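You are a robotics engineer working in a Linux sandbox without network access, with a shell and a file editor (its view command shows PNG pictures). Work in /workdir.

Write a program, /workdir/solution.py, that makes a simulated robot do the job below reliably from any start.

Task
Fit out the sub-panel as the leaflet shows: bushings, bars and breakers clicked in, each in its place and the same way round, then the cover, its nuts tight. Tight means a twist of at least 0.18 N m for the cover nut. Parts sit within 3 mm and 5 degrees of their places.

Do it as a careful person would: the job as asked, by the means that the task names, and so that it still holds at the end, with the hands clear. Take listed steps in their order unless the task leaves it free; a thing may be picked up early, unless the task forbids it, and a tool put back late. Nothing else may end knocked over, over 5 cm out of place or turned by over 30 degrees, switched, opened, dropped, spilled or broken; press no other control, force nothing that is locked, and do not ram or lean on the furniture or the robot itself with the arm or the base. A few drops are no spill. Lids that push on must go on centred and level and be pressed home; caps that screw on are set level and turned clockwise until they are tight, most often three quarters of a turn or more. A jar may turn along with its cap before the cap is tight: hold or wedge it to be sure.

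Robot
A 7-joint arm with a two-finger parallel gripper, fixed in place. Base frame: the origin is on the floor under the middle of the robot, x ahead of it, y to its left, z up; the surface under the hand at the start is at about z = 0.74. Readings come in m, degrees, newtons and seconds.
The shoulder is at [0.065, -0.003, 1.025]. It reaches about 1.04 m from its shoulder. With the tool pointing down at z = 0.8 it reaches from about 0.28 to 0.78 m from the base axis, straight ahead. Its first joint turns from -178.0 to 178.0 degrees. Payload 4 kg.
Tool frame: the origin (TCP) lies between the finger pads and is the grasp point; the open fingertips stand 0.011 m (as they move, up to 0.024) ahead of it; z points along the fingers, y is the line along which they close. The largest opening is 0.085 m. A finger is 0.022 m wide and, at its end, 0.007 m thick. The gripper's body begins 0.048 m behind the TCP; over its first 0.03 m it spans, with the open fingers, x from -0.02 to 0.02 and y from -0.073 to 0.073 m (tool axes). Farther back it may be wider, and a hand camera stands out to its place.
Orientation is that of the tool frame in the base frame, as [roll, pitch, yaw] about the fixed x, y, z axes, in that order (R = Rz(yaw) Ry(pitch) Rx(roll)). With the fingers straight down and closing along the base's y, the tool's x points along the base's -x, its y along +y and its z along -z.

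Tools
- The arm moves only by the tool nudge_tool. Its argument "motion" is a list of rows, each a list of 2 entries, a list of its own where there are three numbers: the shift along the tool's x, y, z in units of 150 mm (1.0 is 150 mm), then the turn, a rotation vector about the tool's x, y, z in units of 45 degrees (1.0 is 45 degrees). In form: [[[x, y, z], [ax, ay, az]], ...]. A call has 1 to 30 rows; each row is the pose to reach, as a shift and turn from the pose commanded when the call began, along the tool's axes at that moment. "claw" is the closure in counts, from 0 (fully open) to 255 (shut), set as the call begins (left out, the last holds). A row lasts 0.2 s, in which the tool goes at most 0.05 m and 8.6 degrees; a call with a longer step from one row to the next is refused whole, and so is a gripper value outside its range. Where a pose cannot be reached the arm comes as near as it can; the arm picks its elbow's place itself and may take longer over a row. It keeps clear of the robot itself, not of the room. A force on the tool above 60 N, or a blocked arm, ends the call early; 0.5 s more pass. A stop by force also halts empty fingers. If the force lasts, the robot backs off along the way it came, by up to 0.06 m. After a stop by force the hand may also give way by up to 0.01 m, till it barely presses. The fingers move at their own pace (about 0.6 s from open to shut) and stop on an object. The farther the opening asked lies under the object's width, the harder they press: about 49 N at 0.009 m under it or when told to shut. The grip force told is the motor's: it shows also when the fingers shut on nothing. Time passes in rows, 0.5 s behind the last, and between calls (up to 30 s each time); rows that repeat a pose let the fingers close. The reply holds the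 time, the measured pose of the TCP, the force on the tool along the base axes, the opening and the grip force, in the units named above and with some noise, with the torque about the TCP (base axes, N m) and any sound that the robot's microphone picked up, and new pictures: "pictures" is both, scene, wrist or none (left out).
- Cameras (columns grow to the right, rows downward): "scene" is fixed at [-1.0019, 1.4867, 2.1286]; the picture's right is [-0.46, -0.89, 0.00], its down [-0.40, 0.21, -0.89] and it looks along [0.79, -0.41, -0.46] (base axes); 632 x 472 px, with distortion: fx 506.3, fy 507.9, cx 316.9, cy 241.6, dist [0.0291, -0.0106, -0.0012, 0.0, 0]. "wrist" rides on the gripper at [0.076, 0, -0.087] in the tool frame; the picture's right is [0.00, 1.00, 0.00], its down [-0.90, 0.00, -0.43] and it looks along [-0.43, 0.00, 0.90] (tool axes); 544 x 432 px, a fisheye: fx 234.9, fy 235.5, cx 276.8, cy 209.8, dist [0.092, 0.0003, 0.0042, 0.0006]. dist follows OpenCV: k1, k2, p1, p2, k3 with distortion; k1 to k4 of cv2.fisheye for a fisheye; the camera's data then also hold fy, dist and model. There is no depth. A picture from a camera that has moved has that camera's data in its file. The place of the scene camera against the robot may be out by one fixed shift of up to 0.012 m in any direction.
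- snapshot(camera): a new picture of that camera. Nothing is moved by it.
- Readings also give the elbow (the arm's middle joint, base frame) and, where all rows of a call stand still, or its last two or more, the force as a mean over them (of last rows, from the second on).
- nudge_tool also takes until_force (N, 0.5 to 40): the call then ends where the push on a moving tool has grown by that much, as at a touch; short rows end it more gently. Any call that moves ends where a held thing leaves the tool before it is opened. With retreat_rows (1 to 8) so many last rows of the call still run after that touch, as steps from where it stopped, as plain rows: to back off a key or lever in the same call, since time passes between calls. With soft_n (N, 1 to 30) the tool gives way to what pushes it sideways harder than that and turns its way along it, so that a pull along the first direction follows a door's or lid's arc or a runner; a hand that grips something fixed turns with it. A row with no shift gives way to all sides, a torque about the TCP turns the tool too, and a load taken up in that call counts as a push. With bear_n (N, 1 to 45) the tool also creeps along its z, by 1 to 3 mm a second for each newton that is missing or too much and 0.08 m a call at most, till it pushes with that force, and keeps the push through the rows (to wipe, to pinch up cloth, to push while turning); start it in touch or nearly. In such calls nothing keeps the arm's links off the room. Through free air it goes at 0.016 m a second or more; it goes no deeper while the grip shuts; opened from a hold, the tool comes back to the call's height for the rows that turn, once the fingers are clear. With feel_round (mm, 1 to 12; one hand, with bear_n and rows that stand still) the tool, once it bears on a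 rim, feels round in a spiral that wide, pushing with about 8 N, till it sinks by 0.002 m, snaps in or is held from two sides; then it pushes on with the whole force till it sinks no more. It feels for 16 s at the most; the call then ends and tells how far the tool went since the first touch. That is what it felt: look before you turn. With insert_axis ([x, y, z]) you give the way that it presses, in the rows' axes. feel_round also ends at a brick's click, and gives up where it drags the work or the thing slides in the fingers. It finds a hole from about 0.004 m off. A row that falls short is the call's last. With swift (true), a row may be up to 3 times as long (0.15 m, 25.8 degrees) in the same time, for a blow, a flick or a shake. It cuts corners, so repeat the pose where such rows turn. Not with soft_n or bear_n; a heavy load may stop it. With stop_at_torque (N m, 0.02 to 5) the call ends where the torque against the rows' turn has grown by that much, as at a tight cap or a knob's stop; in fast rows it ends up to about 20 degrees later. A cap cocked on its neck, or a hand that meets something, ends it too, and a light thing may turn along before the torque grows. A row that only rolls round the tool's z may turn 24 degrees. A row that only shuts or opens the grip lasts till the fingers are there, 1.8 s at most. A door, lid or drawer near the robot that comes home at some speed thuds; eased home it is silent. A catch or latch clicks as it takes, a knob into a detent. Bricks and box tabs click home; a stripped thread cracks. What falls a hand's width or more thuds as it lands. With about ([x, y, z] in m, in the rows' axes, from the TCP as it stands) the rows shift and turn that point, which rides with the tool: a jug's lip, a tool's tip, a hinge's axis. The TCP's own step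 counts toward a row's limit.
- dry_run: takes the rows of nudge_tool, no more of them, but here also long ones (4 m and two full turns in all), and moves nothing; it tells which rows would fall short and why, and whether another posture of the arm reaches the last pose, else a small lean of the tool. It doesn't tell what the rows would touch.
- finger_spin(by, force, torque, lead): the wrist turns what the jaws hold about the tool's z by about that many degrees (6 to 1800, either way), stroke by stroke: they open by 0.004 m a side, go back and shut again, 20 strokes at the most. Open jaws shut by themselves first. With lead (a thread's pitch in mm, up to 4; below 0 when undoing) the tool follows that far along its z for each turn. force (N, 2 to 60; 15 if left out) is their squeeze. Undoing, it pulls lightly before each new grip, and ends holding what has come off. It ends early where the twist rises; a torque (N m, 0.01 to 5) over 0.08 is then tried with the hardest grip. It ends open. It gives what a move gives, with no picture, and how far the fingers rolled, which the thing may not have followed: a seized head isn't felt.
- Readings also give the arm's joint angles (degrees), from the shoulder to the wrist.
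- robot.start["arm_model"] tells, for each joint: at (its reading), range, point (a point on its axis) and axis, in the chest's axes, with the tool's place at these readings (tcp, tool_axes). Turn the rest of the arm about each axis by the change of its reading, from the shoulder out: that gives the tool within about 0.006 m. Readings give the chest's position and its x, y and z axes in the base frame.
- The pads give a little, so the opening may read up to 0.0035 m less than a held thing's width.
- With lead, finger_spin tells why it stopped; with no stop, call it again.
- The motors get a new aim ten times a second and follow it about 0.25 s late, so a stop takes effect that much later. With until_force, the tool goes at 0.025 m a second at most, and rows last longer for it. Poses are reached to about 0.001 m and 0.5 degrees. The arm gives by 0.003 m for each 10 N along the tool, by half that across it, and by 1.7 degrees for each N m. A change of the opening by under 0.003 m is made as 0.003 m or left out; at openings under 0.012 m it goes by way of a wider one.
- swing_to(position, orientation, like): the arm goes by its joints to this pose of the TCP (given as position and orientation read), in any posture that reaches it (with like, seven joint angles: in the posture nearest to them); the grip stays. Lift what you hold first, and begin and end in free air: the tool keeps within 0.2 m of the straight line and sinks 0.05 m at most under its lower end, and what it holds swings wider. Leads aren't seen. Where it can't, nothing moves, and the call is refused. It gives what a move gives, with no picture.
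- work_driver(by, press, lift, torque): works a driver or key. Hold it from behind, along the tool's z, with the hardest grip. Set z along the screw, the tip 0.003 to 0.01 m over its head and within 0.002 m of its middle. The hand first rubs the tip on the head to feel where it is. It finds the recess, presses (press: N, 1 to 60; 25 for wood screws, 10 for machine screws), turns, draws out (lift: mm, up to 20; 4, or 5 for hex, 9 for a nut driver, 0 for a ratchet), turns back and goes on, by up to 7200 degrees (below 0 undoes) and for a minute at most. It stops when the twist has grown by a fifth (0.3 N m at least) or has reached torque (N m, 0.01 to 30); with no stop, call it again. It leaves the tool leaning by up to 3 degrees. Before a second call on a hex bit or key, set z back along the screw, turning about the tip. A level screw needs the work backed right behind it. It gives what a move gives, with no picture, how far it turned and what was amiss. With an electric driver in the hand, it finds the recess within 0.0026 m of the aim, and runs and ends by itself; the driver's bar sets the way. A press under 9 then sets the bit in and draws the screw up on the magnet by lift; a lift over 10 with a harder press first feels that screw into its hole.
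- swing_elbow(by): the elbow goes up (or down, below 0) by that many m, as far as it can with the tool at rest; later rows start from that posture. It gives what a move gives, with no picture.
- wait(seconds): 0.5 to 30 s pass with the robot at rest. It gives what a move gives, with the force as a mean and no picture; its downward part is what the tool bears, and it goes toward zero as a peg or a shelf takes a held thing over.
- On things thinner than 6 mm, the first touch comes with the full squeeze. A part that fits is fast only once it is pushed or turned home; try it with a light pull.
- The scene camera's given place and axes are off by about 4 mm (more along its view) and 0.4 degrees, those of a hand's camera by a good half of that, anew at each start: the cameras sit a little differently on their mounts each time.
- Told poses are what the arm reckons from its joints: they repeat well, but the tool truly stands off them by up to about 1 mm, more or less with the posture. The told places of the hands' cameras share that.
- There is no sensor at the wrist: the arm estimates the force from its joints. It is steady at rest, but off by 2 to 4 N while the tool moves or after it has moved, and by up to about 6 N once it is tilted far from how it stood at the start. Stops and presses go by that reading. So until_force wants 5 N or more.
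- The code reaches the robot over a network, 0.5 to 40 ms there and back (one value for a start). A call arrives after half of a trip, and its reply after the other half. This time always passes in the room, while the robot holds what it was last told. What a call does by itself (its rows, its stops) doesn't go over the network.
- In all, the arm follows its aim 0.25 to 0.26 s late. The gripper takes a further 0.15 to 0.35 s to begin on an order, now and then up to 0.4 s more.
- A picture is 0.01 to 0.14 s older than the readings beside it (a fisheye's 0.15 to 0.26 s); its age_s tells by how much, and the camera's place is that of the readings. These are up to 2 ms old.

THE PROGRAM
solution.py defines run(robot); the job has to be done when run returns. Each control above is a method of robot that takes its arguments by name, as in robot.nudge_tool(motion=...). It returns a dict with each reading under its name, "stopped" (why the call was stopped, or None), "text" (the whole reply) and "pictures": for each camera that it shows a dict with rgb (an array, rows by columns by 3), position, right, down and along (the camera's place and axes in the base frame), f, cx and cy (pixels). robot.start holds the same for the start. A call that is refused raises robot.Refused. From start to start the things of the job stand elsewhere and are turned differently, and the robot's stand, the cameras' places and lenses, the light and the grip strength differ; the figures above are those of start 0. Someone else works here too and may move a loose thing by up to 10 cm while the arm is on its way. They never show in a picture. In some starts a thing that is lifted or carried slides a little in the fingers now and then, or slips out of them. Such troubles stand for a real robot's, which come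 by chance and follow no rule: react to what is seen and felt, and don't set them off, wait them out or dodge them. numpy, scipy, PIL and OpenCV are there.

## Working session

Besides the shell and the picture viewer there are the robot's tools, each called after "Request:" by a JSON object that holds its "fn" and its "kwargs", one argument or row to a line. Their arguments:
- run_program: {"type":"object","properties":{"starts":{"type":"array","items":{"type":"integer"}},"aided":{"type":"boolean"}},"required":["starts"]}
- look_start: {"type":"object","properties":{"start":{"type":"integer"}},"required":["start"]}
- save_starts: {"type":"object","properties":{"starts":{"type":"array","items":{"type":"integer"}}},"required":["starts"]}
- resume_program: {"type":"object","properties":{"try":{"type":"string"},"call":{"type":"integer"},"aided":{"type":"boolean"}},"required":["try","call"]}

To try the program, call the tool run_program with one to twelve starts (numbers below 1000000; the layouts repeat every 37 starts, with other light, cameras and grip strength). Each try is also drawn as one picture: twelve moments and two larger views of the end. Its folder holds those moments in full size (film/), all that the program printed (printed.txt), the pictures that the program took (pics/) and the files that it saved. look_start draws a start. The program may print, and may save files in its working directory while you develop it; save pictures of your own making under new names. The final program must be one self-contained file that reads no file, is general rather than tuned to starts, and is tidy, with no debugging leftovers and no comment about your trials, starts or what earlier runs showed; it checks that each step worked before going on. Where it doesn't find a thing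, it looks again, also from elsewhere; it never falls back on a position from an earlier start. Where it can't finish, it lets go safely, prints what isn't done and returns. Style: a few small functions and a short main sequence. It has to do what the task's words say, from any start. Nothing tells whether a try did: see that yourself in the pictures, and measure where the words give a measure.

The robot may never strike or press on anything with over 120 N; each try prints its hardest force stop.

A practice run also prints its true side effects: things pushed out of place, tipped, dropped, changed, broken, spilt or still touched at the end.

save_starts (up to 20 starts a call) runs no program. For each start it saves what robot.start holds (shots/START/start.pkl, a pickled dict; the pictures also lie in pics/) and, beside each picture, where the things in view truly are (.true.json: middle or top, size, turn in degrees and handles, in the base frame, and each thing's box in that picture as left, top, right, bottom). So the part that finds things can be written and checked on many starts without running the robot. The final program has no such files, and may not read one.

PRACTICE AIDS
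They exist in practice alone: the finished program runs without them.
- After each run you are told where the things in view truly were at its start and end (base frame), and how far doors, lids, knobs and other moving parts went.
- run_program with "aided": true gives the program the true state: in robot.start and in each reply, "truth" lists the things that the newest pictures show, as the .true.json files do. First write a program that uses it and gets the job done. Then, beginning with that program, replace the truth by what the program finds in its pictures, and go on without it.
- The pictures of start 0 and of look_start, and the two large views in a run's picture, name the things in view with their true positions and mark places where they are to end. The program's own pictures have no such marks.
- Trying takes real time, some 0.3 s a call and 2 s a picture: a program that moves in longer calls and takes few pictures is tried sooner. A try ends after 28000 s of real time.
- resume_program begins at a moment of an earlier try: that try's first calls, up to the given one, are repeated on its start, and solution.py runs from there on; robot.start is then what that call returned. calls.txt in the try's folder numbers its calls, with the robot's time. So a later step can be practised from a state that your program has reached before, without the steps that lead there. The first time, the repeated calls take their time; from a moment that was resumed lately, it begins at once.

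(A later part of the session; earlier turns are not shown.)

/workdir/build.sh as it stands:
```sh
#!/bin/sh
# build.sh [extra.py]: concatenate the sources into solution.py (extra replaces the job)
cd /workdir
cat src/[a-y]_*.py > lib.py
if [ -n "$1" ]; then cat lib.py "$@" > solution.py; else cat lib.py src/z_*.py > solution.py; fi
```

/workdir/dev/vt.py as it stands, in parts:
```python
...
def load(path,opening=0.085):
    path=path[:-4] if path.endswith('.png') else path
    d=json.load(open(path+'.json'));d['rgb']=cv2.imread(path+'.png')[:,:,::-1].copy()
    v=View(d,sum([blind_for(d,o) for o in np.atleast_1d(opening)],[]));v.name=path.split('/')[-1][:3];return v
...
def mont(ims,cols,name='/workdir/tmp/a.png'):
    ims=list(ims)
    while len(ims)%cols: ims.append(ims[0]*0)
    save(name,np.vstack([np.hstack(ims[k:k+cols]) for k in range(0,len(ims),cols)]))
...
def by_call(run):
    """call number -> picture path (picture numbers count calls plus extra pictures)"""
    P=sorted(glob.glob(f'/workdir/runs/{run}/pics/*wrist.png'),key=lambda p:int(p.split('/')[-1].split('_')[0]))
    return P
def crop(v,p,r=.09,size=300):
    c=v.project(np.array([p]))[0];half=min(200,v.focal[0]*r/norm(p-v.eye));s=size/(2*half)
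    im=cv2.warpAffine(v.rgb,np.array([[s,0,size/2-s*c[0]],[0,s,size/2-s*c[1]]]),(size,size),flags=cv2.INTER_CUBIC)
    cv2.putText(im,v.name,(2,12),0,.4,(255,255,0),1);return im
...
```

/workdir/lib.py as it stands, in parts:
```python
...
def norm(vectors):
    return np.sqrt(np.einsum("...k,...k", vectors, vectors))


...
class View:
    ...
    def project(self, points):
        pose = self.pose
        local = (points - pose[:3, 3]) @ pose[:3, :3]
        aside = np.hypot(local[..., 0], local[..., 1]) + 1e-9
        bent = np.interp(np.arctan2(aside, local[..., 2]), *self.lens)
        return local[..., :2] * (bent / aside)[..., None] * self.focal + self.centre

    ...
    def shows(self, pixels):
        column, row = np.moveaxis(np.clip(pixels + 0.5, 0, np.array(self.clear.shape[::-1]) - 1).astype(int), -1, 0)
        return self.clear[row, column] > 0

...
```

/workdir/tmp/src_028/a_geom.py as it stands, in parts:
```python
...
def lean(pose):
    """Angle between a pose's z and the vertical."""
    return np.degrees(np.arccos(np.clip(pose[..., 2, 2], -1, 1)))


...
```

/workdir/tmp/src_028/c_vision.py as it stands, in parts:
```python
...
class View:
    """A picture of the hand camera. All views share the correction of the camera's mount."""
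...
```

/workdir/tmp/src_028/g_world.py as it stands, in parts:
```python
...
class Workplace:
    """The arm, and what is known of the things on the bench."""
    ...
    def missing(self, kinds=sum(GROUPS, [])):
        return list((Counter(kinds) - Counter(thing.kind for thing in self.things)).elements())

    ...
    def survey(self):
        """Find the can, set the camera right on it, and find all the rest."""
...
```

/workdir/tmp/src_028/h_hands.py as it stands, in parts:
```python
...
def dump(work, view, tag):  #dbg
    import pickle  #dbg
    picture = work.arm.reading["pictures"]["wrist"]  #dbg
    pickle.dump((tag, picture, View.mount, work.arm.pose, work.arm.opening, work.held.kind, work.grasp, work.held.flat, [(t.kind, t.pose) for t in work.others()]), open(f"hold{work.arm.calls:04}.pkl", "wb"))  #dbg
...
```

```bash
cd /workdir && cat dev/vt.py dev/resume.sh dev/brief.sh; ls runs/028_start35/pics | head -8; ls runs/028_start36/pics | wc -l
```

```text
import sys,json,glob,time,pickle
sys.path.insert(0,'/workdir');sys.path.insert(0,'/workdir/dev')
from lib import *
import lib
def blind_for(d,opening=0.085):
    T=shift(*d['position']);T[:3,:3]=np.transpose([d['right'],d['down'],d['along']])
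    C=shift(0.076,0,-0.087);C[:3,:3]=np.transpose([[0,1,0],unit(np.array([-0.903,0,-0.4295])),unit(np.array([-0.4295,0,0.903]))])
    tool=T@inverse(C)
    if hasattr(lib,'hand_blocks'): return [carry(tool,b) for b in hand_blocks(opening)[:-2]]
    B=[]
    for s in (-1,1):
        B+=[lattice((-.012,.012),(s*.041,s*.052),(-.03,.013)),lattice((-.018,.018),(s*.04,s*.076),(-.07,-.024)),lattice((-.02,.02),(s*.01,s*.05),(-.08,-.035))]
    B+=[lattice((-.038,.038),(-.04,.04),(-.09,-.063))]
    return [carry(tool,b) for b in B]
def load(path,opening=0.085):
    path=path[:-4] if path.endswith('.png') else path
    d=json.load(open(path+'.json'));d['rgb']=cv2.imread(path+'.png')[:,:,::-1].copy()
    v=View(d,sum([blind_for(d,o) for o in np.atleast_1d(opening)],[]));v.name=path.split('/')[-1][:3];return v
def views_of(folder): return [load(f) for f in sorted(glob.glob(folder+'/pics/*wrist.png'))]
def save(n,rgb): cv2.imwrite(n,np.ascontiguousarray(rgb[:,:,::-1]))
def overlay(things,view,others=(),size=400,focus=None,half=None,draw=True):
    focus=things[0] if focus is None else focus
    c=view.project(focus.centre[None])[0];half=half or min(280,1.15*view.focal[0]*focus.shape.radius/norm(focus.centre-view.eye)+4)
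    s=size/(2*half);M=np.array([[s,0,size/2-s*c[0]],[0,s,size/2-s*c[1]]])
    im=cv2.warpAffine(view.rgb,M,(size,size),flags=cv2.INTER_CUBIC)
    for t in things if draw else []:
        p,uv,n,pa=visible_edges(t,view,[o for o in list(things)+list(others) if o is not t])
        for q in uv*s+M[:,2]: cv2.circle(im,(int(q[0]*16),int(q[1]*16)),12,(255,0,255),-1,cv2.LINE_AA,4)
    cv2.putText(im,getattr(view,'name',''),(2,12),0,.4,(255,255,0),1)
    return im
def mont(ims,cols,name='/workdir/tmp/a.png'):
    ims=list(ims)
    while len(ims)%cols: ims.append(ims[0]*0)
    save(name,np.vstack([np.hstack(ims[k:k+cols]) for k in range(0,len(ims),cols)]))
def near(V,t,k):
    L=[v for v in V if v.shows(v.project(carry(t.pose,t.shape.corners))).mean()>(.9 if t.shape.radius<.1 else .45)]
    return sorted(L,key=lambda v:norm(v.eye-t.centre))[:k]
def show(p): 
    return '%s yaw %.2f lean %.2f'%((p[:3,3]*1000).round(2),np.degrees(np.arctan2(p[1,0],p[0,0])),lean(p))
KIND={'sub-panel can':'can','panel cover':'cover','cable bushing':'bushing','cover nut':'nut'}
def guesses(t):
    k=KIND.get(t['name'],t['name'])
    if k not in SHAPES: return []
    c=np.array([0,0,t['size'][2]/2]);out=[]
    if t['tilt']<3: R=[turn(Z,t['yaw'])]
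    elif k in('bushing','nut'): R=[turn(Z,a)@turn(Y,t['tilt']) for a in range(0,360,15)]
    elif k=='cover': R=[turn(Z,t['yaw'])]
    elif 'bar' in k: R=[turn(Z,t['yaw'])@turn(X,s*t['tilt']) for s in(-1,1)]
    else: R=[turn(Z,t['yaw']+a)@turn(Y,s*t['tilt']) for s in(-1,1) for a in (0,90,180,270)]
    return [Thing(k,shift(*t['centre'])@r@shift(*-c)) for r in R]
def from_truth(L,V,n=6):
    T=[]
    for t in sorted(L,key=lambda t:t['tilt']):
        G=guesses(t)
        if not G: continue
        W=near(V,G[0],n)
        sc=[fit(g,W[:3],T,reaches=(3,),slack=(.001,)*3+(3,)*3) for g in G] if len(G)>1 else [0]
        g=G[int(np.argmax(sc))];g.truth=t;T.append(g)
    for g in T:
        g.share=fit(g,near(V,g,n),[o for o in T if o is not g],reaches=(3,2),slack=(.002,)*3+(3,)*3)
    return T
def ortho(v,pose,c,half,n=300):
    g=np.mgrid[:n,:n];s=2*half/n
    P=np.stack([c[0]-half+g[1]*s,c[1]+half-g[0]*s,np.full((n,n),c[2])],-1)/1000
    uv=v.project(carry(pose,P.reshape(-1,3))).reshape(n,n,2)
    im=cv2.remap(v.rgb,uv.astype(np.float32),None,cv2.INTER_CUBIC);return im,v.shows(uv).mean()
def ring(im,c,half,x,y,r):
    s=len(im)/(2*half);cv2.circle(im,(int((x-c[0]+half)*s*16),int((c[1]+half-y)*s*16)),int(r*s*16),(255,0,255),1,cv2.LINE_AA,4)
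def ref(s):
    View.mount,L=pickle.load(open(f'/workdir/tmp/ref{s}.pkl','rb'))
    return views_of(f'/workdir/data/{s}'),[Thing(k,p) for k,p,_ in L]
def det(s):
    View.mount,L=pickle.load(open(f'/workdir/tmp/det{s}.pkl','rb'))
    return [Thing(k,p) for k,p,_ in L]
def drawn(v,K,which=None):
    im=v.rgb.copy()
    for t in K if which is None else which:
        if t.kind not in FURNITURE+['can','cover'] or which is not None:
            for q in visible_edges(t,v,[o for o in K if o is not t])[1]: cv2.circle(im,(int(q[0]*16),int(q[1]*16)),6,(255,0,255),-1,cv2.LINE_AA,4)
            cv2.putText(im,t.kind[:2],v.project(t.centre).astype(int),0,.45,(0,255,255),1)
    return im
def state(run,step):
    w=Workplace.__new__(Workplace);w.held=None
    View.mount,things,w.bench,_=pickle.load(open(f'/workdir/runs/{run}/state{step}.pkl','rb'))
    w.things=[Thing(k,p) for k,p,_ in things];w.can=w.things[0]
    for t in w.things: t.flat=True
    w.fitted={t:s for t,(_,_,s) in zip(w.things,things) if s is not None}
    return w
def by_call(run):
    """call number -> picture path (picture numbers count calls plus extra pictures)"""
    P=sorted(glob.glob(f'/workdir/runs/{run}/pics/*wrist.png'),key=lambda p:int(p.split('/')[-1].split('_')[0]))
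    return P
def crop(v,p,r=.09,size=300):
    c=v.project(np.array([p]))[0];half=min(200,v.focal[0]*r/norm(p-v.eye));s=size/(2*half)
    im=cv2.warpAffine(v.rgb,np.array([[s,0,size/2-s*c[0]],[0,s,size/2-s*c[1]]]),(size,size),flags=cv2.INTER_CUBIC)
    cv2.putText(im,v.name,(2,12),0,.4,(255,255,0),1);return im
def search(run,call):
    """the search pickle at or after that call"""
    f=min((p for p in glob.glob(f'/workdir/runs/{run}/search*.pkl') if int(p[-8:-4])>=call))
    kinds,vs,View.mount,K,mid,reach,hints,fallen=pickle.load(open(f,'rb'))
    V=[]
    for d in vs:
        v=View.__new__(View);v.__dict__.update(d);v.name=f[-8:-4];V.append(v)
    return kinds,V,[Thing(k,p) for k,p in K],mid,reach,[Thing(k,p) for k,p in hints],fallen
def pics_between(run,lo,hi,opening=(0.085,)):
    P=by_call(run);pos=np.array([json.load(open(p[:-4]+'.json'))['position'] for p in P]);num=np.array([int(p.split('/')[-1].split('_')[0]) for p in P]);A=[(0,0)]
    for f in sorted(glob.glob(f'/workdir/runs/{run}/hold*.pkl')+glob.glob(f'/workdir/runs/{run}/search*.pkl'),key=lambda f:f[-8:]):
        d=pickle.load(open(f,'rb'));e=d[1]['position'] if 'hold' in f else d[1][-1]['told'][:3,3];c=int(f[-8:-4])
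        k=np.flatnonzero((norm(pos-e)<2e-4)&(num>A[-1][1]))
        if len(k): A.append((c,num[k[0]]))
    A.append((A[-1][0]+1000,A[-1][1]+1250));a,b=np.array(A).T;out=[]
    for p,n in zip(P,num):
        c=np.interp(n,b,a)
        if lo<=c<=hi: v=load(p,opening);v.name='%d'%round(c);out.append(v)
    return out
#!/bin/sh
# resume.sh runfolder step [extra.py]: build solution.py that resumes there; prints the call number
cd /workdir; ./build.sh
echo "RESUME = ('/workdir/runs/$1/state$2.pkl', $2)" >> solution.py
[ -n "$3" ] && cat "$3" >> solution.py
python3 -c "import pickle;print('call',pickle.load(open('/workdir/runs/$1/state$2.pkl','rb'))[3])"
#!/bin/sh
# brief.sh log: the gist of a log
grep -a "^OK\|^FAILED\|^DROP\|^TROUBLE\|^ pinch\|^ drag\|^ park\|Error\|^  File\|^DONE" "$@" | grep -av "forced drop" | cut -c1-${W:-130}
000_scene.json
000_scene.png
000_wrist.json
000_wrist.png
004_wrist.json
004_wrist.png
006_wrist.json
006_wrist.png
858
```

```bash
cd /workdir && ./build.sh && cat dev/lib.py && cat > dev/t1.py <<'E'
from vt import *
P=by_call('028_start35');p=np.array([0.671,-0.032,0.756])
L=[]
for f in P:
    v=load(f)
    if v.shows(v.project(p[None]))[0]: L.append((norm(v.eye-p),v))
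print(len(L),[(v.name,round(d,2)) for d,v in L][:80])
L=[v for d,v in L if d<.42]
mont([crop(v,p,.09,250) for v in L[:10]+L[-5:]],5)
E
OMP_NUM_THREADS=1 python3 dev/t1.py
```

```text
cat: dev/lib.py: No such file or directory
Traceback (most recent call last):
  File "/workdir/dev/t1.py", line 104, in <module>
    mont(ims,6)
    ~~~~^^^^^^^
  File "/workdir/dev/vt.py", line 34, in mont
    save(name,np.vstack([np.hstack(ims[k:k+cols]) for k in range(0,len(ims),cols)]))
              ~~~~~~~~~^^^^^^^^^^^^^^^^^^^^^^^^^^^^^^^^^^^^^^^^^^^^^^^^^^^^^^^^^^^^
ValueError: need at least one array to concatenate
```

```bash
cd /workdir && cat build.sh; ls lib.py dev/*.py | tr '\n' ' '; cat > dev/u1.py <<'E'
from vt import *
P=by_call('028_start35');p=np.array([0.671,-0.032,0.756])
L=[]
for f in P:
    v=load(f)
    if v.shows(v.project(p[None]))[0]: L.append((norm(v.eye-p),v))
print(len(L),[(v.name,round(float(d),2)) for d,v in L if d<.5][:80])
L=[v for d,v in L if d<.42]
mont([crop(v,p,.09,250) for v in L[:10]+L[-5:]],5)
E
OMP_NUM_THREADS=1 python3 dev/u1.py
```

```text
#!/bin/sh
# build.sh [extra.py]: concatenate the sources into solution.py (extra replaces the job)
cd /workdir
cat src/[a-y]_*.py > lib.py
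if [ -n "$1" ]; then cat lib.py "$@" > solution.py; else cat lib.py src/z_*.py > solution.py; fi
dev/alltruth.py dev/b1.py dev/b2.py dev/b3.py dev/ba.py dev/base.py dev/c1.py dev/c10.py dev/c11.py dev/c12.py dev/c13.py dev/c14.py dev/c15.py dev/c16.py dev/c2.py dev/c3.py dev/c9.py dev/cam.py dev/col.py dev/d1.py dev/d2.py dev/d3.py dev/d4.py dev/d5.py dev/d6.py dev/d7.py dev/dims.py dev/e4.py dev/ed.py dev/ex1.py dev/ex2.py dev/ex3.py dev/ex4.py dev/ex5.py dev/ex6.py dev/exlib.py dev/fake.py dev/g1.py dev/g2.py dev/g3.py dev/g4.py dev/g5.py dev/g6.py dev/h1.py dev/harness.py dev/i1.py dev/i2.py dev/lint.py dev/m1.py dev/map.py dev/mont.py dev/mont2.py dev/n1.py dev/n2.py dev/p1.py dev/p2.py dev/p3.py dev/p4.py dev/p5.py dev/p6.py dev/p7.py dev/p8.py dev/plan1.py dev/q1.py dev/q2.py dev/q3.py dev/q4.py dev/quick.py dev/r1.py dev/r2.py dev/ref.py dev/s1.py dev/s2.py dev/s3.py dev/s4.py dev/s9.py dev/sweep.py dev/t1.py dev/t2.py dev/t3.py dev/t4.py dev/t5.py dev/t6.py dev/t7.py dev/t8.py dev/tq.py dev/tq2.py dev/truth.py dev/u1.py dev/u2.py dev/u3.py dev/u4.py dev/u5.py dev/u6.py dev/u7.py dev/u8.py dev/v1.py dev/v2.py dev/v3.py dev/v4.py dev/v5.py dev/vt.py lib.py 80 [('011', 0.5), ('036', 0.43), ('042', 0.41), ('045', 0.5), ('050', 0.34), ('059', 0.47), ('072', 0.26), ('077', 0.3), ('079', 0.4), ('087', 0.27), ('089', 0.25), ('095', 0.4), ('097', 0.29), ('101', 0.28), ('104', 0.32), ('135', 0.25), ('137', 0.17), ('143', 0.21), ('166', 0.41), ('198', 0.24), ('200', 0.17), ('206', 0.22), ('228', 0.37), ('247', 0.25), ('249', 0.24), ('254', 0.19), ('304', 0.39), ('309', 0.33), ('330', 0.36), ('332', 0.46), ('355', 0.27), ('360', 0.39), ('362', 0.49), ('386', 0.45), ('409', 0.3), ('411', 0.28), ('415', 0.29), ('440', 0.35), ('442', 0.24), ('444', 0.36), ('446', 0.42), ('448',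 0.24), ('479', 0.37), ('481', 0.37), ('483', 0.41), ('518', 0.32), ('520', 0.39), ('525', 0.41), ('528', 0.25), ('557', 0.36), ('562', 0.32), ('564', 0.43), ('566', 0.37), ('596', 0.32), ('599', 0.23), ('601', 0.37), ('603', 0.41), ('605', 0.24), ('637', 0.39), ('639', 0.25), ('642', 0.41)]
```

View /workdir/tmp/a.png

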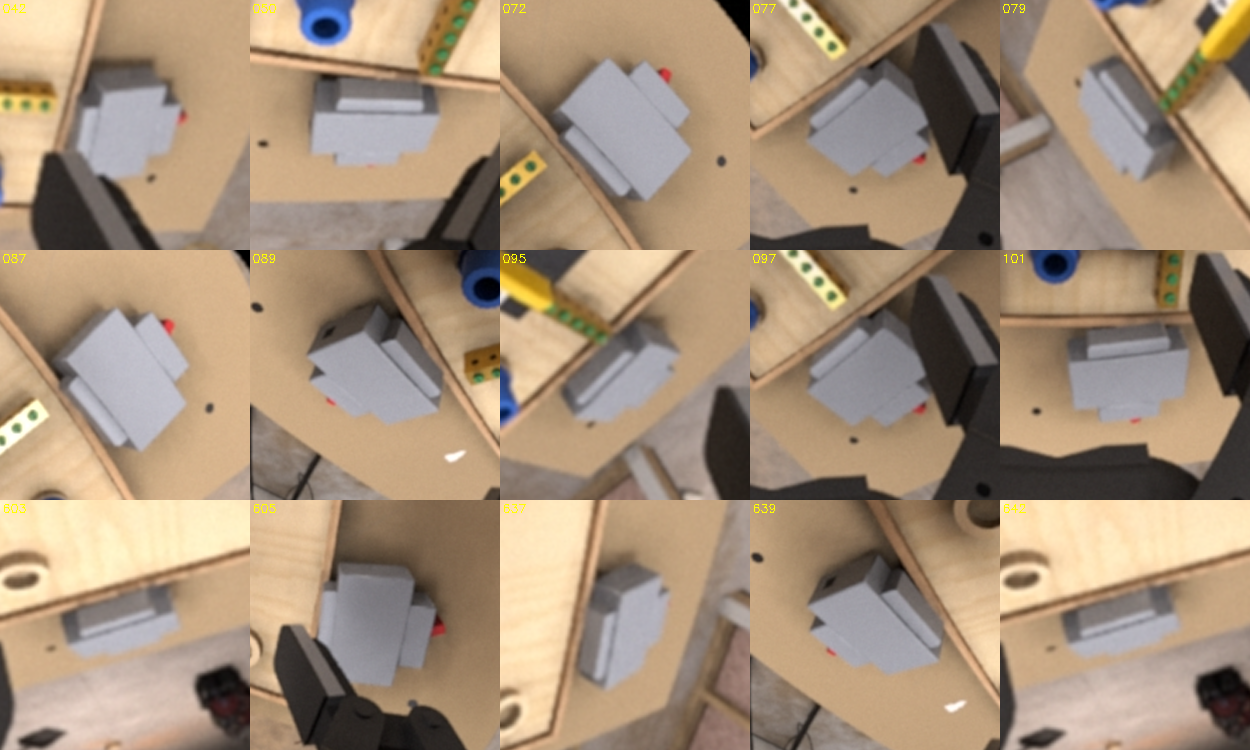

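```bash
cd /workdir && cat src/c_vision.py
```

```text
# ---------------------------------------------------------------- pictures

BENCH_COLOUR = np.array([1.17, 1.0, 0.74])
TO_OPPONENT = np.array([[1 / 3, 1, 0], [1 / 3, -1, 1], [1 / 3, 0, -1]])


def colour_features(colour):
    """Log brightness and two hues from brightness, red minus green and green minus blue."""
    level = colour[..., :1] + np.float32(0.07)
    return np.concatenate([np.log(level), colour[..., 1:] / level], -1)


def likeness(features, paint):
    """How well colours suit a paint, from 0 to 1."""
    off = (features - PAINT_MEAN[paint]) / PAINT_SPREAD[paint]
    return (1 + np.einsum("...k,...k", off, off) / 8) ** -3


class View:
    """A picture of the hand camera. All views share the correction of the camera's mount."""
    mount = np.eye(4)

    def __init__(self, picture, blind=()):
        self.rgb = np.ascontiguousarray(picture["rgb"], np.uint8)
        self.told = shift(*picture["position"])
        self.told[:3, :3] = Rotation.from_matrix(np.transpose([picture[k] for k in ("right", "down", "along")])).as_matrix()
        self.focal = np.array([picture["f"], picture["fy"]])
        self.centre = np.array([picture["cx"], picture["cy"]])
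        angles = np.linspace(0, 1.6, 801)
        self.lens = angles, angles * np.polyval([*picture["dist"][::-1], 1], angles ** 2)
        self.clear = np.zeros(self.rgb.shape[:2], np.uint8)
        cv2.circle(self.clear, self.centre.astype(int), int(1.11 * picture["f"]), 1, -1)
        self.clear[[0, -1]] = self.clear[:, [0, -1]] = 0
        for points in blind:
            cv2.fillConvexPoly(self.clear, cv2.convexHull(self.project(points).astype(np.int32)), 0)
        self.clear = cv2.erode(self.clear, np.ones((5, 5)))
        self.balance = self.balance_on_bench()

    @property
    def pose(self):
        return self.told @ View.mount

    @property
    def eye(self):
        return self.pose[:3, 3]

    def balance_on_bench(self):
        """The matrix that takes the picture's colours to those of a bench in standard light."""
        colours = self.rgb[::4, ::4][self.clear[::4, ::4] > 0].astype(float)
        level, red, yellow = colour_features(colours @ TO_OPPONENT / 140).T
        tan = (abs(level) < 0.6) & (abs(red - 0.18) < 0.1) & (abs(yellow - 0.28) < 0.1)
        bench = np.median(colours[tan], 0) if tan.sum() > 100 else 140 * BENCH_COLOUR
        return ((BENCH_COLOUR / bench)[:, None] * TO_OPPONENT).astype(np.float32)

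    def project(self, points):
        pose = self.pose
        local = (points - pose[:3, 3]) @ pose[:3, :3]
        aside = np.hypot(local[..., 0], local[..., 1]) + 1e-9
        bent = np.interp(np.arctan2(aside, local[..., 2]), *self.lens)
        return local[..., :2] * (bent / aside)[..., None] * self.focal + self.centre

    def rays(self, pixels):
        flat = (pixels - self.centre) / self.focal
        angle = np.interp(norm(flat), *self.lens[::-1])[..., None]
        return np.concatenate([unit(flat) * np.sin(angle), np.cos(angle)], -1) @ self.pose[:3, :3].T

    def shows(self, pixels):
        column, row = np.moveaxis(np.clip(pixels + 0.5, 0, np.array(self.clear.shape[::-1]) - 1).astype(int), -1, 0)
        return self.clear[row, column] > 0

    def colours(self, pixels):
        """Brightness, red minus green and green minus blue at a table of pixels."""
        return cv2.remap(self.rgb, pixels.astype(np.float32), None, cv2.INTER_CUBIC) @ self.balance


class Thing:
    """A shape at a pose; flat if it rests squarely, fast once it is fixed in its seat."""

    def __init__(self, kind, pose, shape=None):
        self.kind, self.shape, self.pose = kind, shape or SHAPES[kind], pose
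        self.flat = self.fast = False

    @property
    def centre(self):
        return carry(self.pose, self.shape.centre[None])[0]

    def cast(self, eye, rays):
        back = inverse(self.pose)
        return self.shape.cast(carry(back, eye[None]), rays @ back[:3, :3].T)


def backdrop(things, eye, rays):
    """Distance and paint of what the rays meet among the things, or else on the bench."""
    depth, paint = np.full(len(rays), np.inf), np.full(len(rays), PAINT["bench"])
    for thing in things:
        toward = thing.centre - eye
        near = np.flatnonzero(toward @ toward - np.maximum(rays @ toward, 0) ** 2 < thing.shape.radius ** 2)
        if len(near):
            distance, solid, _ = thing.cast(eye, rays[near])
            nearer = distance < depth[near]
            depth[near[nearer]], paint[near[nearer]] = distance[nearer], thing.shape.paint[solid[nearer]]
    return depth, paint


# ---------------------------------------------------------------- fitting a shape to edges

def visible_edges(thing, view, others):
    """Edge points that the view should show: their places, pixels, normals, and the paints on their two sides."""
    eye = view.eye
    edges = thing.shape.edges(carry(inverse(thing.pose), eye[None])[0])
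    points = carry(thing.pose, edges[:, 0])
    pixels = view.project(points)
    along = view.project(points + 0.001 * edges[:, 1] @ thing.pose[:3, :3].T) - pixels
    keep = view.shows(pixels) & (norm(along) * norm(points - eye) > 0.0003 * view.focal[0])
    points, pixels, normals = points[keep], pixels[keep], unit(along[keep])[:, ::-1] * (1, -1)
    rays = view.rays(np.concatenate([pixels + side * normals for side in (-1.2, -0.1, 0.1, 1.2)]))
    depth, solid, face = (a.reshape(4, -1) for a in thing.cast(eye, rays))
    other_depth, other_paint = (a.reshape(4, -1) for a in backdrop(others, eye, rays))
    paint = np.where((solid >= 0) & (depth < other_depth + 0.003), thing.shape.paint[solid], other_paint)
    distance = norm(points - eye)
    keep = (depth[1:3].max(0) > distance - 0.001) & (other_depth[1:3].min(0) > distance - 0.003)
    keep &= (paint[1] != paint[2]) | (face[1] != face[2]) | (depth[1:3].max(0) > distance + 0.002)
    return points[keep], pixels[keep], normals[keep], paint[[0, 3]][:, keep]


def edge_clues(thing, view, others, reach):
    """For each visible edge point: its place, how its pixel moves with it, and where the picture has such edges."""
    points, pixels, normals, paints = visible_edges(thing, view, others)
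    if len(points) < 5:
        return None
    offsets = np.arange(-reach - 2, reach + 2.1, 0.5)
    across = pixels[:, None] + offsets[:, None] * normals[:, None]
    along = normals[:, None, ::-1] * (0.7, -0.7)
    colours = (view.colours(across + along) + view.colours(across - along)) / 2
    features = colour_features(colours)
    change = norm((colours[:, 4:-2] - colours[:, 2:-4]) * (1, 0.8, 0.8))
    left, centre, right = change[:, :-2], change[:, 1:-1], change[:, 2:]
    peak = (centre >= left) & (centre > right) & view.shows(across[:, 4:-4])
    places = offsets[4:-4] + 0.25 * (right - left) / np.maximum(2 * centre - left - right, 1e-6)
    contrast = centre / (colours[:, 4:-4, 0] + 0.25)
    suits = (0.1 + likeness(features[:, :-8], paints[0, :, None])) * (0.1 + likeness(features[:, 8:], paints[1, :, None]))
    strength = peak * suits * contrast ** 2 / (contrast ** 2 + 0.1 ** 2)
    best = np.argsort(-strength, 1)[:, :3]
    slopes = np.einsum("knj,nj->nk", view.project(points + 1e-4 * np.eye(3)[:, None]) - pixels, normals) / 1e-4
    return points, slopes, np.take_along_axis(places * peak, best, 1), np.take_along_axis(strength, best, 1)


def twist_rates(points, slopes, pose):
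    """How pixels move as their points follow a shift and turn along the axes of a pose."""
    return np.hstack([slopes @ pose[:3, :3], np.radians(np.cross(points - pose[:3, 3], slopes)) @ pose[:3, :3]])


def twist(step):
    return shift(*step[:3]) @ turn(step[3:])


def settle(rates, places, strengths, blurs, slack):
    """The step that brings most edge points onto edges, as the tolerance shrinks, and each point's match."""
    step = np.zeros(rates.shape[1])
    for blur in blurs:
        weights = strengths * np.exp(-0.5 * ((places - (rates @ step)[:, None]) / blur) ** 2)
        total = weights.sum(1) + 0.08
        match = weights.sum(1) / total
        step = np.linalg.solve(rates.T @ (rates * match[:, None]) / (8 * blur ** 2) + np.diag(slack ** -2),
                               rates.T @ ((weights * places).sum(1) / total) / (8 * blur ** 2))
    return step, match


def fit(thing, views, others=(), reaches=(8, 4, 2), slack=(0.01, 0.01, 0.01, 10, 10, 10), axes=np.eye(4)):
    """Move the thing until its edges lie on those of the pictures; gives the share of edges that do."""
    share = 0.0
    for reach in reaches:
        clues = [c for c in (edge_clues(thing, view, others, reach) for view in views) if c]
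        if not clues:
            break
        points, slopes, places, strengths = map(np.concatenate, zip(*clues))
        pivot = shift(*(thing.centre - axes[:3, 3])) @ axes
        step, match = settle(twist_rates(points, slopes, pivot), places, strengths,
                             np.geomspace(reach / 2, max(reach / 6, 0.5), 15), np.array(slack))
        thing.pose, share = pivot @ twist(step) @ inverse(pivot) @ thing.pose, match.mean()
    return share


def calibrate(can, views):
    """Fit the can and the camera's mount together."""
    slack = np.array([0.01, 0.01, 1e-6, 1e-3, 1e-3, 5, 0.003, 0.003, 0.003, 0.4, 0.4, 0.4])
    for reach in (8, 4, 2, 2):
        clues = [(view, *clue) for view in views if (clue := edge_clues(can, view, [], reach))]
        rates = [np.hstack([twist_rates(points, slopes, can.pose), -twist_rates(points, slopes, view.pose)])
                 for view, points, slopes, _, _ in clues]
        places, strengths = (np.concatenate(column) for column in list(zip(*clues))[3:])
        step, match = settle(np.vstack(rates), places, strengths, np.geomspace(reach / 2, max(reach / 6, 0.5), 15), slack)
        can.pose, View.mount = can.pose @ twist(step[:6]), View.mount @ twist(step[6:])
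    return match.mean()
```

```bash
cd /workdir && cat dev/s9.py; sed -n 1,60p src/b_shapes.py
```

```text
from vt import *
runs=sorted(glob.glob('/workdir/runs/02[345]_start*'))
for run in runs[int(sys.argv[1])::2]:
    run=run.split('/')[-1]
    try: w=state(run,0)
    except Exception: continue
    K=w.things;t0=time.time()
    V=[load(p) for p in by_call(run)[12:19]]
    known=[t for t in K if t.kind in ['can','leaflet','cover']]
    parts=np.median([t.centre for t in K if t.kind in BREAKERS],0)
    F=discover(BREAKERS,V,known,parts,.33);F+=discover(SMALL_PARTS,V,known+F,parts,.33)
    odd=[(f.kind,(f.centre*1000).round().tolist()) for f in F if not any(t.kind==f.kind and norm(t.centre-f.centre)<.006 for t in K)]
    print(run,len(F),odd,round(time.time()-t0),flush=True)

# ---------------------------------------------------------------- shapes

# Mean and spread of each paint: log brightness, red minus green, green minus blue (see colour_features).
PAINTS = {
    "bench": ((0.00, 0.168, 0.25), (0.25, 0.03, 0.04)),
    "wood": ((0.22, 0.13, 0.235), (0.28, 0.03, 0.04)),
    "rim": ((0.05, 0.20, 0.24), (0.40, 0.035, 0.04)),
    "black": ((-0.90, 0.04, 0.04), (0.30, 0.06, 0.07)),
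    "grey": ((0.05, -0.01, 0.00), (0.30, 0.04, 0.05)),
    "shaded": ((-0.45, -0.02, 0.00), (0.45, 0.04, 0.05)),
    "white": ((0.35, 0.02, 0.04), (0.35, 0.04, 0.05)),
    "pale": ((0.15, 0.01, 0.03), (0.40, 0.05, 0.06)),
    "brass": ((0.05, 0.21, 0.50), (0.40, 0.11, 0.10)),
    "copper": ((-0.10, 0.45, 0.26), (0.50, 0.15, 0.07)),
    "yellow": ((0.00, 0.27, 0.73), (0.40, 0.08, 0.15)),
    "dark": ((-0.85, 0.04, 0.05), (0.35, 0.08, 0.12)),
    "blue": ((-0.30, -0.29, -0.57), (0.35, 0.09, 0.15)),
    "green": ((-0.35, -0.52, 0.48), (0.35, 0.17, 0.10)),
    "red": ((-0.30, 1.00, 0.01), (0.40, 0.28, 0.07)),
}
PAINT = {name: index for index, name in enumerate(PAINTS)}
PAINT_MEAN, PAINT_SPREAD = np.array(list(PAINTS.values()), np.float32).transpose(1, 0, 2)


def box(paint, x, y, z, axis=-1):
    """A block; each extent is a (low, high) pair or a half size."""
    return PAINT[paint], axis, [np.sort(e) if np.ndim(e) else (-e, e) for e in (x, y, z)]


def around(middle, half):
    return middle - half, middle + half


def rod(paint, x, y, radius, z):
    """A cylinder along z."""
    return box(paint, around(x, radius), around(y, radius), z, axis=2)


class Shape:
    """A solid made of blocks and cylinders."""

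    def __init__(self, *solids):
        self.solids = solids
        self.paint = np.array([s[0] for s in solids])
        self.axis = np.array([s[1] for s in solids])
        self.low, self.high = np.array([s[2] for s in solids], float).transpose(2, 0, 1) / 1000
        self.middle, self.half = (self.low + self.high) / 2, (self.high - self.low) / 2
        self.radial = (self.axis[:, None] >= 0) & (self.axis[:, None] != np.arange(3))
        self.corners = lattice(*zip(self.low.min(0), self.high.max(0)))
        self.centre = self.corners.mean(0)
        self.radius = norm(self.corners[0] - self.centre)

    def shifted(self, offset):
        return [(paint, axis, extents + 1000 * offset[:, None]) for paint, axis, extents in self.solids]

    def cast(self, origins, rays):
        """For each ray: the distance to the solid that it meets (or inf), that solid (or -1) and its face."""
        rays = np.where(abs(rays) < 1e-6, 1e-6, rays).astype(np.float32)
        origins = np.broadcast_to(origins, rays.shape).astype(np.float32)
```

```bash
cd /workdir && cat > dev/rs.py <<'E'
from vt import *
def resurvey(run,verbose=False):
    """replay the survey on the recorded pictures"""
    P=by_call(run)[1:];it=iter(P)
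    w=Workplace.__new__(Workplace);w.held=None;w.things=[];w.bench=None;w.fitted={};w.misses=[];w.leads={};w.last_seen={};w.troubles=[]
    w.overview=lambda:[load(next(it)) for _ in range(5)]
    w.look_at=lambda t,n,*a,**k:[load(next(it)) for _ in range(n)]
    lib.note=print if verbose else (lambda *a:None)
    lib.dump_search=lambda *a:None
    w.survey();return w
if __name__=='__main__':
    run=sys.argv[1];w=resurvey(run)
    for t in w.things: print(t.kind,(t.centre*1000).round(),round(lean(t.pose)),t.flat)
    print(w.missing())
    pickle.dump((View.mount,[(t.kind,t.pose,None) for t in w.things],w.bench,0),open(f'/workdir/runs/{run}/state0.pkl','wb'))
E
OMP_NUM_THREADS=1 python3 dev/rs.py 028_start35 & OMP_NUM_THREADS=1 python3 dev/rs.py 028_start36 > tmp/o36.txt; wait; echo; cat tmp/o36.txt
```

```text
can [460. 398. 781.] 0 False
leaflet [662. 644. 845.] 61 False
cover [153. 659. 768.] 6 False
arc fault breaker [672. -33. 754.] 96 False
arc fault breaker [726. 287. 751.] 90 True
arc fault breaker [586. 274. 784.] 0 True
double breaker [567. 140. 785.] 0 True
lighting breaker [700. 163. 784.] 0 True
outlet breaker [622. 237. 785.] 0 True
lighting breaker [514. 194. 785.] 0 True
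neutral bar [780. 205. 746.] 90 True
bushing [570.  -1. 763.] 0 True
bushing [458. 113. 763.] 0 True
bushing [514.  57. 763.] 0 True
ground bar [618.  49. 756.] 0 True
parts board [592. 133. 748.] 0 False
cover board [186. 577. 749.] 0 False
nut [ 41. 548. 753.] 0 True
nut [ 86. 509. 753.] 0 True
nut [131. 469. 753.] 0 True
nut [176. 430. 753.] 0 True
['outlet breaker']

can [594. 107. 781.] 0 False
leaflet [930. 234. 840.] 60 False
cover [611. 425. 769.] 0 True
arc fault breaker [ 615. -227.  785.] 0 True
arc fault breaker [615. -70. 785.] 0 True
double breaker [ 507. -153.  785.] 0 True
outlet breaker [ 615. -279.  785.] 0 True
lighting breaker [ 693. -126.  778.] 0 True
outlet breaker [ 618. -344.  755.] 82 False
lighting breaker [507. -77. 785.] 0 True
neutral bar [ 734. -240.  745.] 90 True
bushing [ 411. -175.  763.] 0 True
bushing [411. -95. 763.] 0 True
bushing [ 411. -255.  763.] 0 True
ground bar [ 491. -258.  752.] 90 True
parts board [ 520. -175.  748.] 0 False
cover board [533. 424. 749.] 0 False
nut [428. 466. 753.] 0 True
nut [412. 420. 753.] 0 True
nut [429. 362. 753.] 0 True
nut [445. 305. 753.] 0 True
[]
```

```bash
cd /workdir && grep -n "TWINS\|def breaker" src/*.py; sed -n '/^def breaker/,/^TWINS/p' src/b_shapes.py | head -60; sed -n '/^TWINS/,/^SHAPES/p' src/b_shapes.py | head -30; grep -n -A14 "^SHAPES" src/b_shapes.py
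```

```text
src/b_shapes.py:134:def breaker(paint, toggle, poles=1, extra=()):
src/b_shapes.py:202:TWINS = ("lighting breaker", "outlet breaker", "arc fault breaker")
src/d_search.py:9:    return kind == other or (kind in TWINS and other in TWINS)
src/g_world.py:6:BREAKERS = ["double breaker"] + 2 * list(TWINS)
src/h_hands.py:149:    aside = shift(x=0.007 * (thing.kind in TWINS))
def breaker(paint, toggle, poles=1, extra=()):
    half = 12.5 * poles - 0.4
    screws = [rod("brass", 25 * k - 12.5 * (poles - 1), 29, 4, (53.5, 55)) for k in range(poles)]
    holes = [box("dark", around(25 * k - 12.5 * (poles - 1), 4), (37, 37.6), (37, 44)) for k in range(poles)]
    return Shape(box(paint, half, 37.5, (10, 53.5)), box(paint, half, 21, (53.5, 70)), box(paint, half - 2.5, 25, (0, 10)),
                 box(toggle, half - 4.2, (-7.5, -1), (70, 79)), box("white", 10, (-19.5, -11), (70, 70.1)),
                 *screws, *holes, *extra)


def bar(paint, screw):
    places = np.linspace(-30, 30, 6)
    return Shape(box(paint, 37.5, 6, (0, 19.6)), *[rod(screw, x, 0, 3, (19.6, 21.2)) for x in places],
                 *[box("dark", around(x, 1.9), 6.1, around(12.6, 1.9), axis=1) for x in places])


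def frame(paint, x, y, wall, z):
    """Four walls inside the given outline."""
    (left, right), (front, back) = x, y
    return [box(paint, x, (front, front + wall), z), box(paint, x, (back - wall, back), z),
            box(paint, (left, left + wall), y, z), box(paint, (right - wall, right), y, z)]


def board(*fittings):
    return Shape(box("wood", 135, 150, (0, 6)), *frame("rim", (-135, 135), (-150, 150), 6, (0, 12)), *fittings)


SLOT_X = 25.4 * (np.arange(8) - 3.5)
SOCKET_X, SOCKET_Y = (-60, 0, 60), -77
HOLDER_X, HOLDER_Y = 48, 68
STUDS = [(x, y) for x in (-108, 108) for y in (-93, 93)]

SHAPES = {
    "can": Shape(
        box("shaded", 125, 110, (0, 2)), *frame("shaded", (-125, 125), (-110, 110), 2.8, (0, 70)),
        *[box("grey", (x * 96 / 108, x * 124 / 108), (y * 81 / 93, y * 109 / 93), (67, 70)) for x, y in STUDS],
        *[rod("pale", x, y, 2.9, (70, 82.5)) for x, y in STUDS],
        box("black", 105.3, 26, (0, 12)), *[box("black", 105.3, y, (0, 21.5)) for y in ((-46.3, -26), (26, 42.3))],
        *[box("black", around(x, 2.6), 26, (0, 21.5)) for x in 25.4 * np.arange(-4, 5)],
        *[box("copper", around(x, 5.1), 18.1, (12, 12.4)) for x in SLOT_X],
        *[rod("grey", x, SOCKET_Y, 15, (0, 22)) for x in SOCKET_X],
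        *[rod("black", x, SOCKET_Y, 10.5, (22, 22.1)) for x in SOCKET_X],
        *[solid for paint, x in (("white", -HOLDER_X), ("green", HOLDER_X)) for solid in (
            box(paint, around(x, 41), around(HOLDER_Y, 9.4), (0, 30)),
            *frame(paint, around(x, 41), around(HOLDER_Y, 9.4), 2.7, (30, 36)))]),
    "cover": Shape(
        box("grey", 125, (23.5, 110), (0, 2)), box("grey", 125, (-110, -23.5), (0, 2)),
        box("grey", (-125, -103.3), 23.5, (0, 2)), box("grey", (103.3, 125), 23.5, (0, 2)),
        box("black", 30, around(-45, 4.8), (2, 22)), box("black", 30, around(45, 4.8), (2, 22)),
        box("white", (-30, 70), (64.7, 94.7), (2, 2.1)), rod("yellow", -64, 69, 10, (2, 2.1)),
        *[rod("black", x, y, 4, (2, 2.1)) for x, y in STUDS]),
    "bushing": Shape(rod("blue", 0, 0, 11.7, (13, 34.3)), rod("blue", 0, 0, 14.3, (9, 13)), rod("blue", 0, 0, 9.7, (1, 9)),
                     rod("black", 0, 0, 6.8, (34.3, 34.4))),
    "ground bar": bar("brass", "green"),
    "neutral bar": bar("pale", "pale"),
    "double breaker": breaker("black", "yellow", poles=2),
    "lighting breaker": breaker("black", "blue"),
    "outlet breaker": breaker("pale", "red"),
    "arc fault breaker": breaker("pale", "dark", extra=[box("green", 6, (8, 17), (70, 72))]),
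    "nut": Shape(rod("black", 0, 0, 12.5, (5, 15)), rod("brass", 0, 0, 8, (0.1, 5)), rod("black", 0, 0, 2.8, (0, 1))),
    "parts board": board(
TWINS = ("lighting breaker", "outlet breaker", "arc fault breaker")
165:SHAPES = {
166-    "can": Shape(
167-        box("shaded", 125, 110, (0, 2)), *frame("shaded", (-125, 125), (-110, 110), 2.8, (0, 70)),
168-        *[box("grey", (x * 96 / 108, x * 124 / 108), (y * 81 / 93, y * 109 / 93), (67, 70)) for x, y in STUDS],
169-        *[rod("pale", x, y, 2.9, (70, 82.5)) for x, y in STUDS],
170-        box("black", 105.3, 26, (0, 12)), *[box("black", 105.3, y, (0, 21.5)) for y in ((-46.3, -26), (26, 42.3))],
171-        *[box("black", around(x, 2.6), 26, (0, 21.5)) for x in 25.4 * np.arange(-4, 5)],
172-        *[box("copper", around(x, 5.1), 18.1, (12, 12.4)) for x in SLOT_X],
173-        *[rod("grey", x, SOCKET_Y, 15, (0, 22)) for x in SOCKET_X],
174-        *[rod("black", x, SOCKET_Y, 10.5, (22, 22.1)) for x in SOCKET_X],
175-        *[solid for paint, x in (("white", -HOLDER_X), ("green", HOLDER_X)) for solid in (
176-            box(paint, around(x, 41), around(HOLDER_Y, 9.4), (0, 30)),
177-            *frame(paint, around(x, 41), around(HOLDER_Y, 9.4), 2.7, (30, 36)))]),
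178-    "cover": Shape(
179-        box("grey", 125, (23.5, 110), (0, 2)), box("grey", 125, (-110, -23.5), (0, 2)),
```

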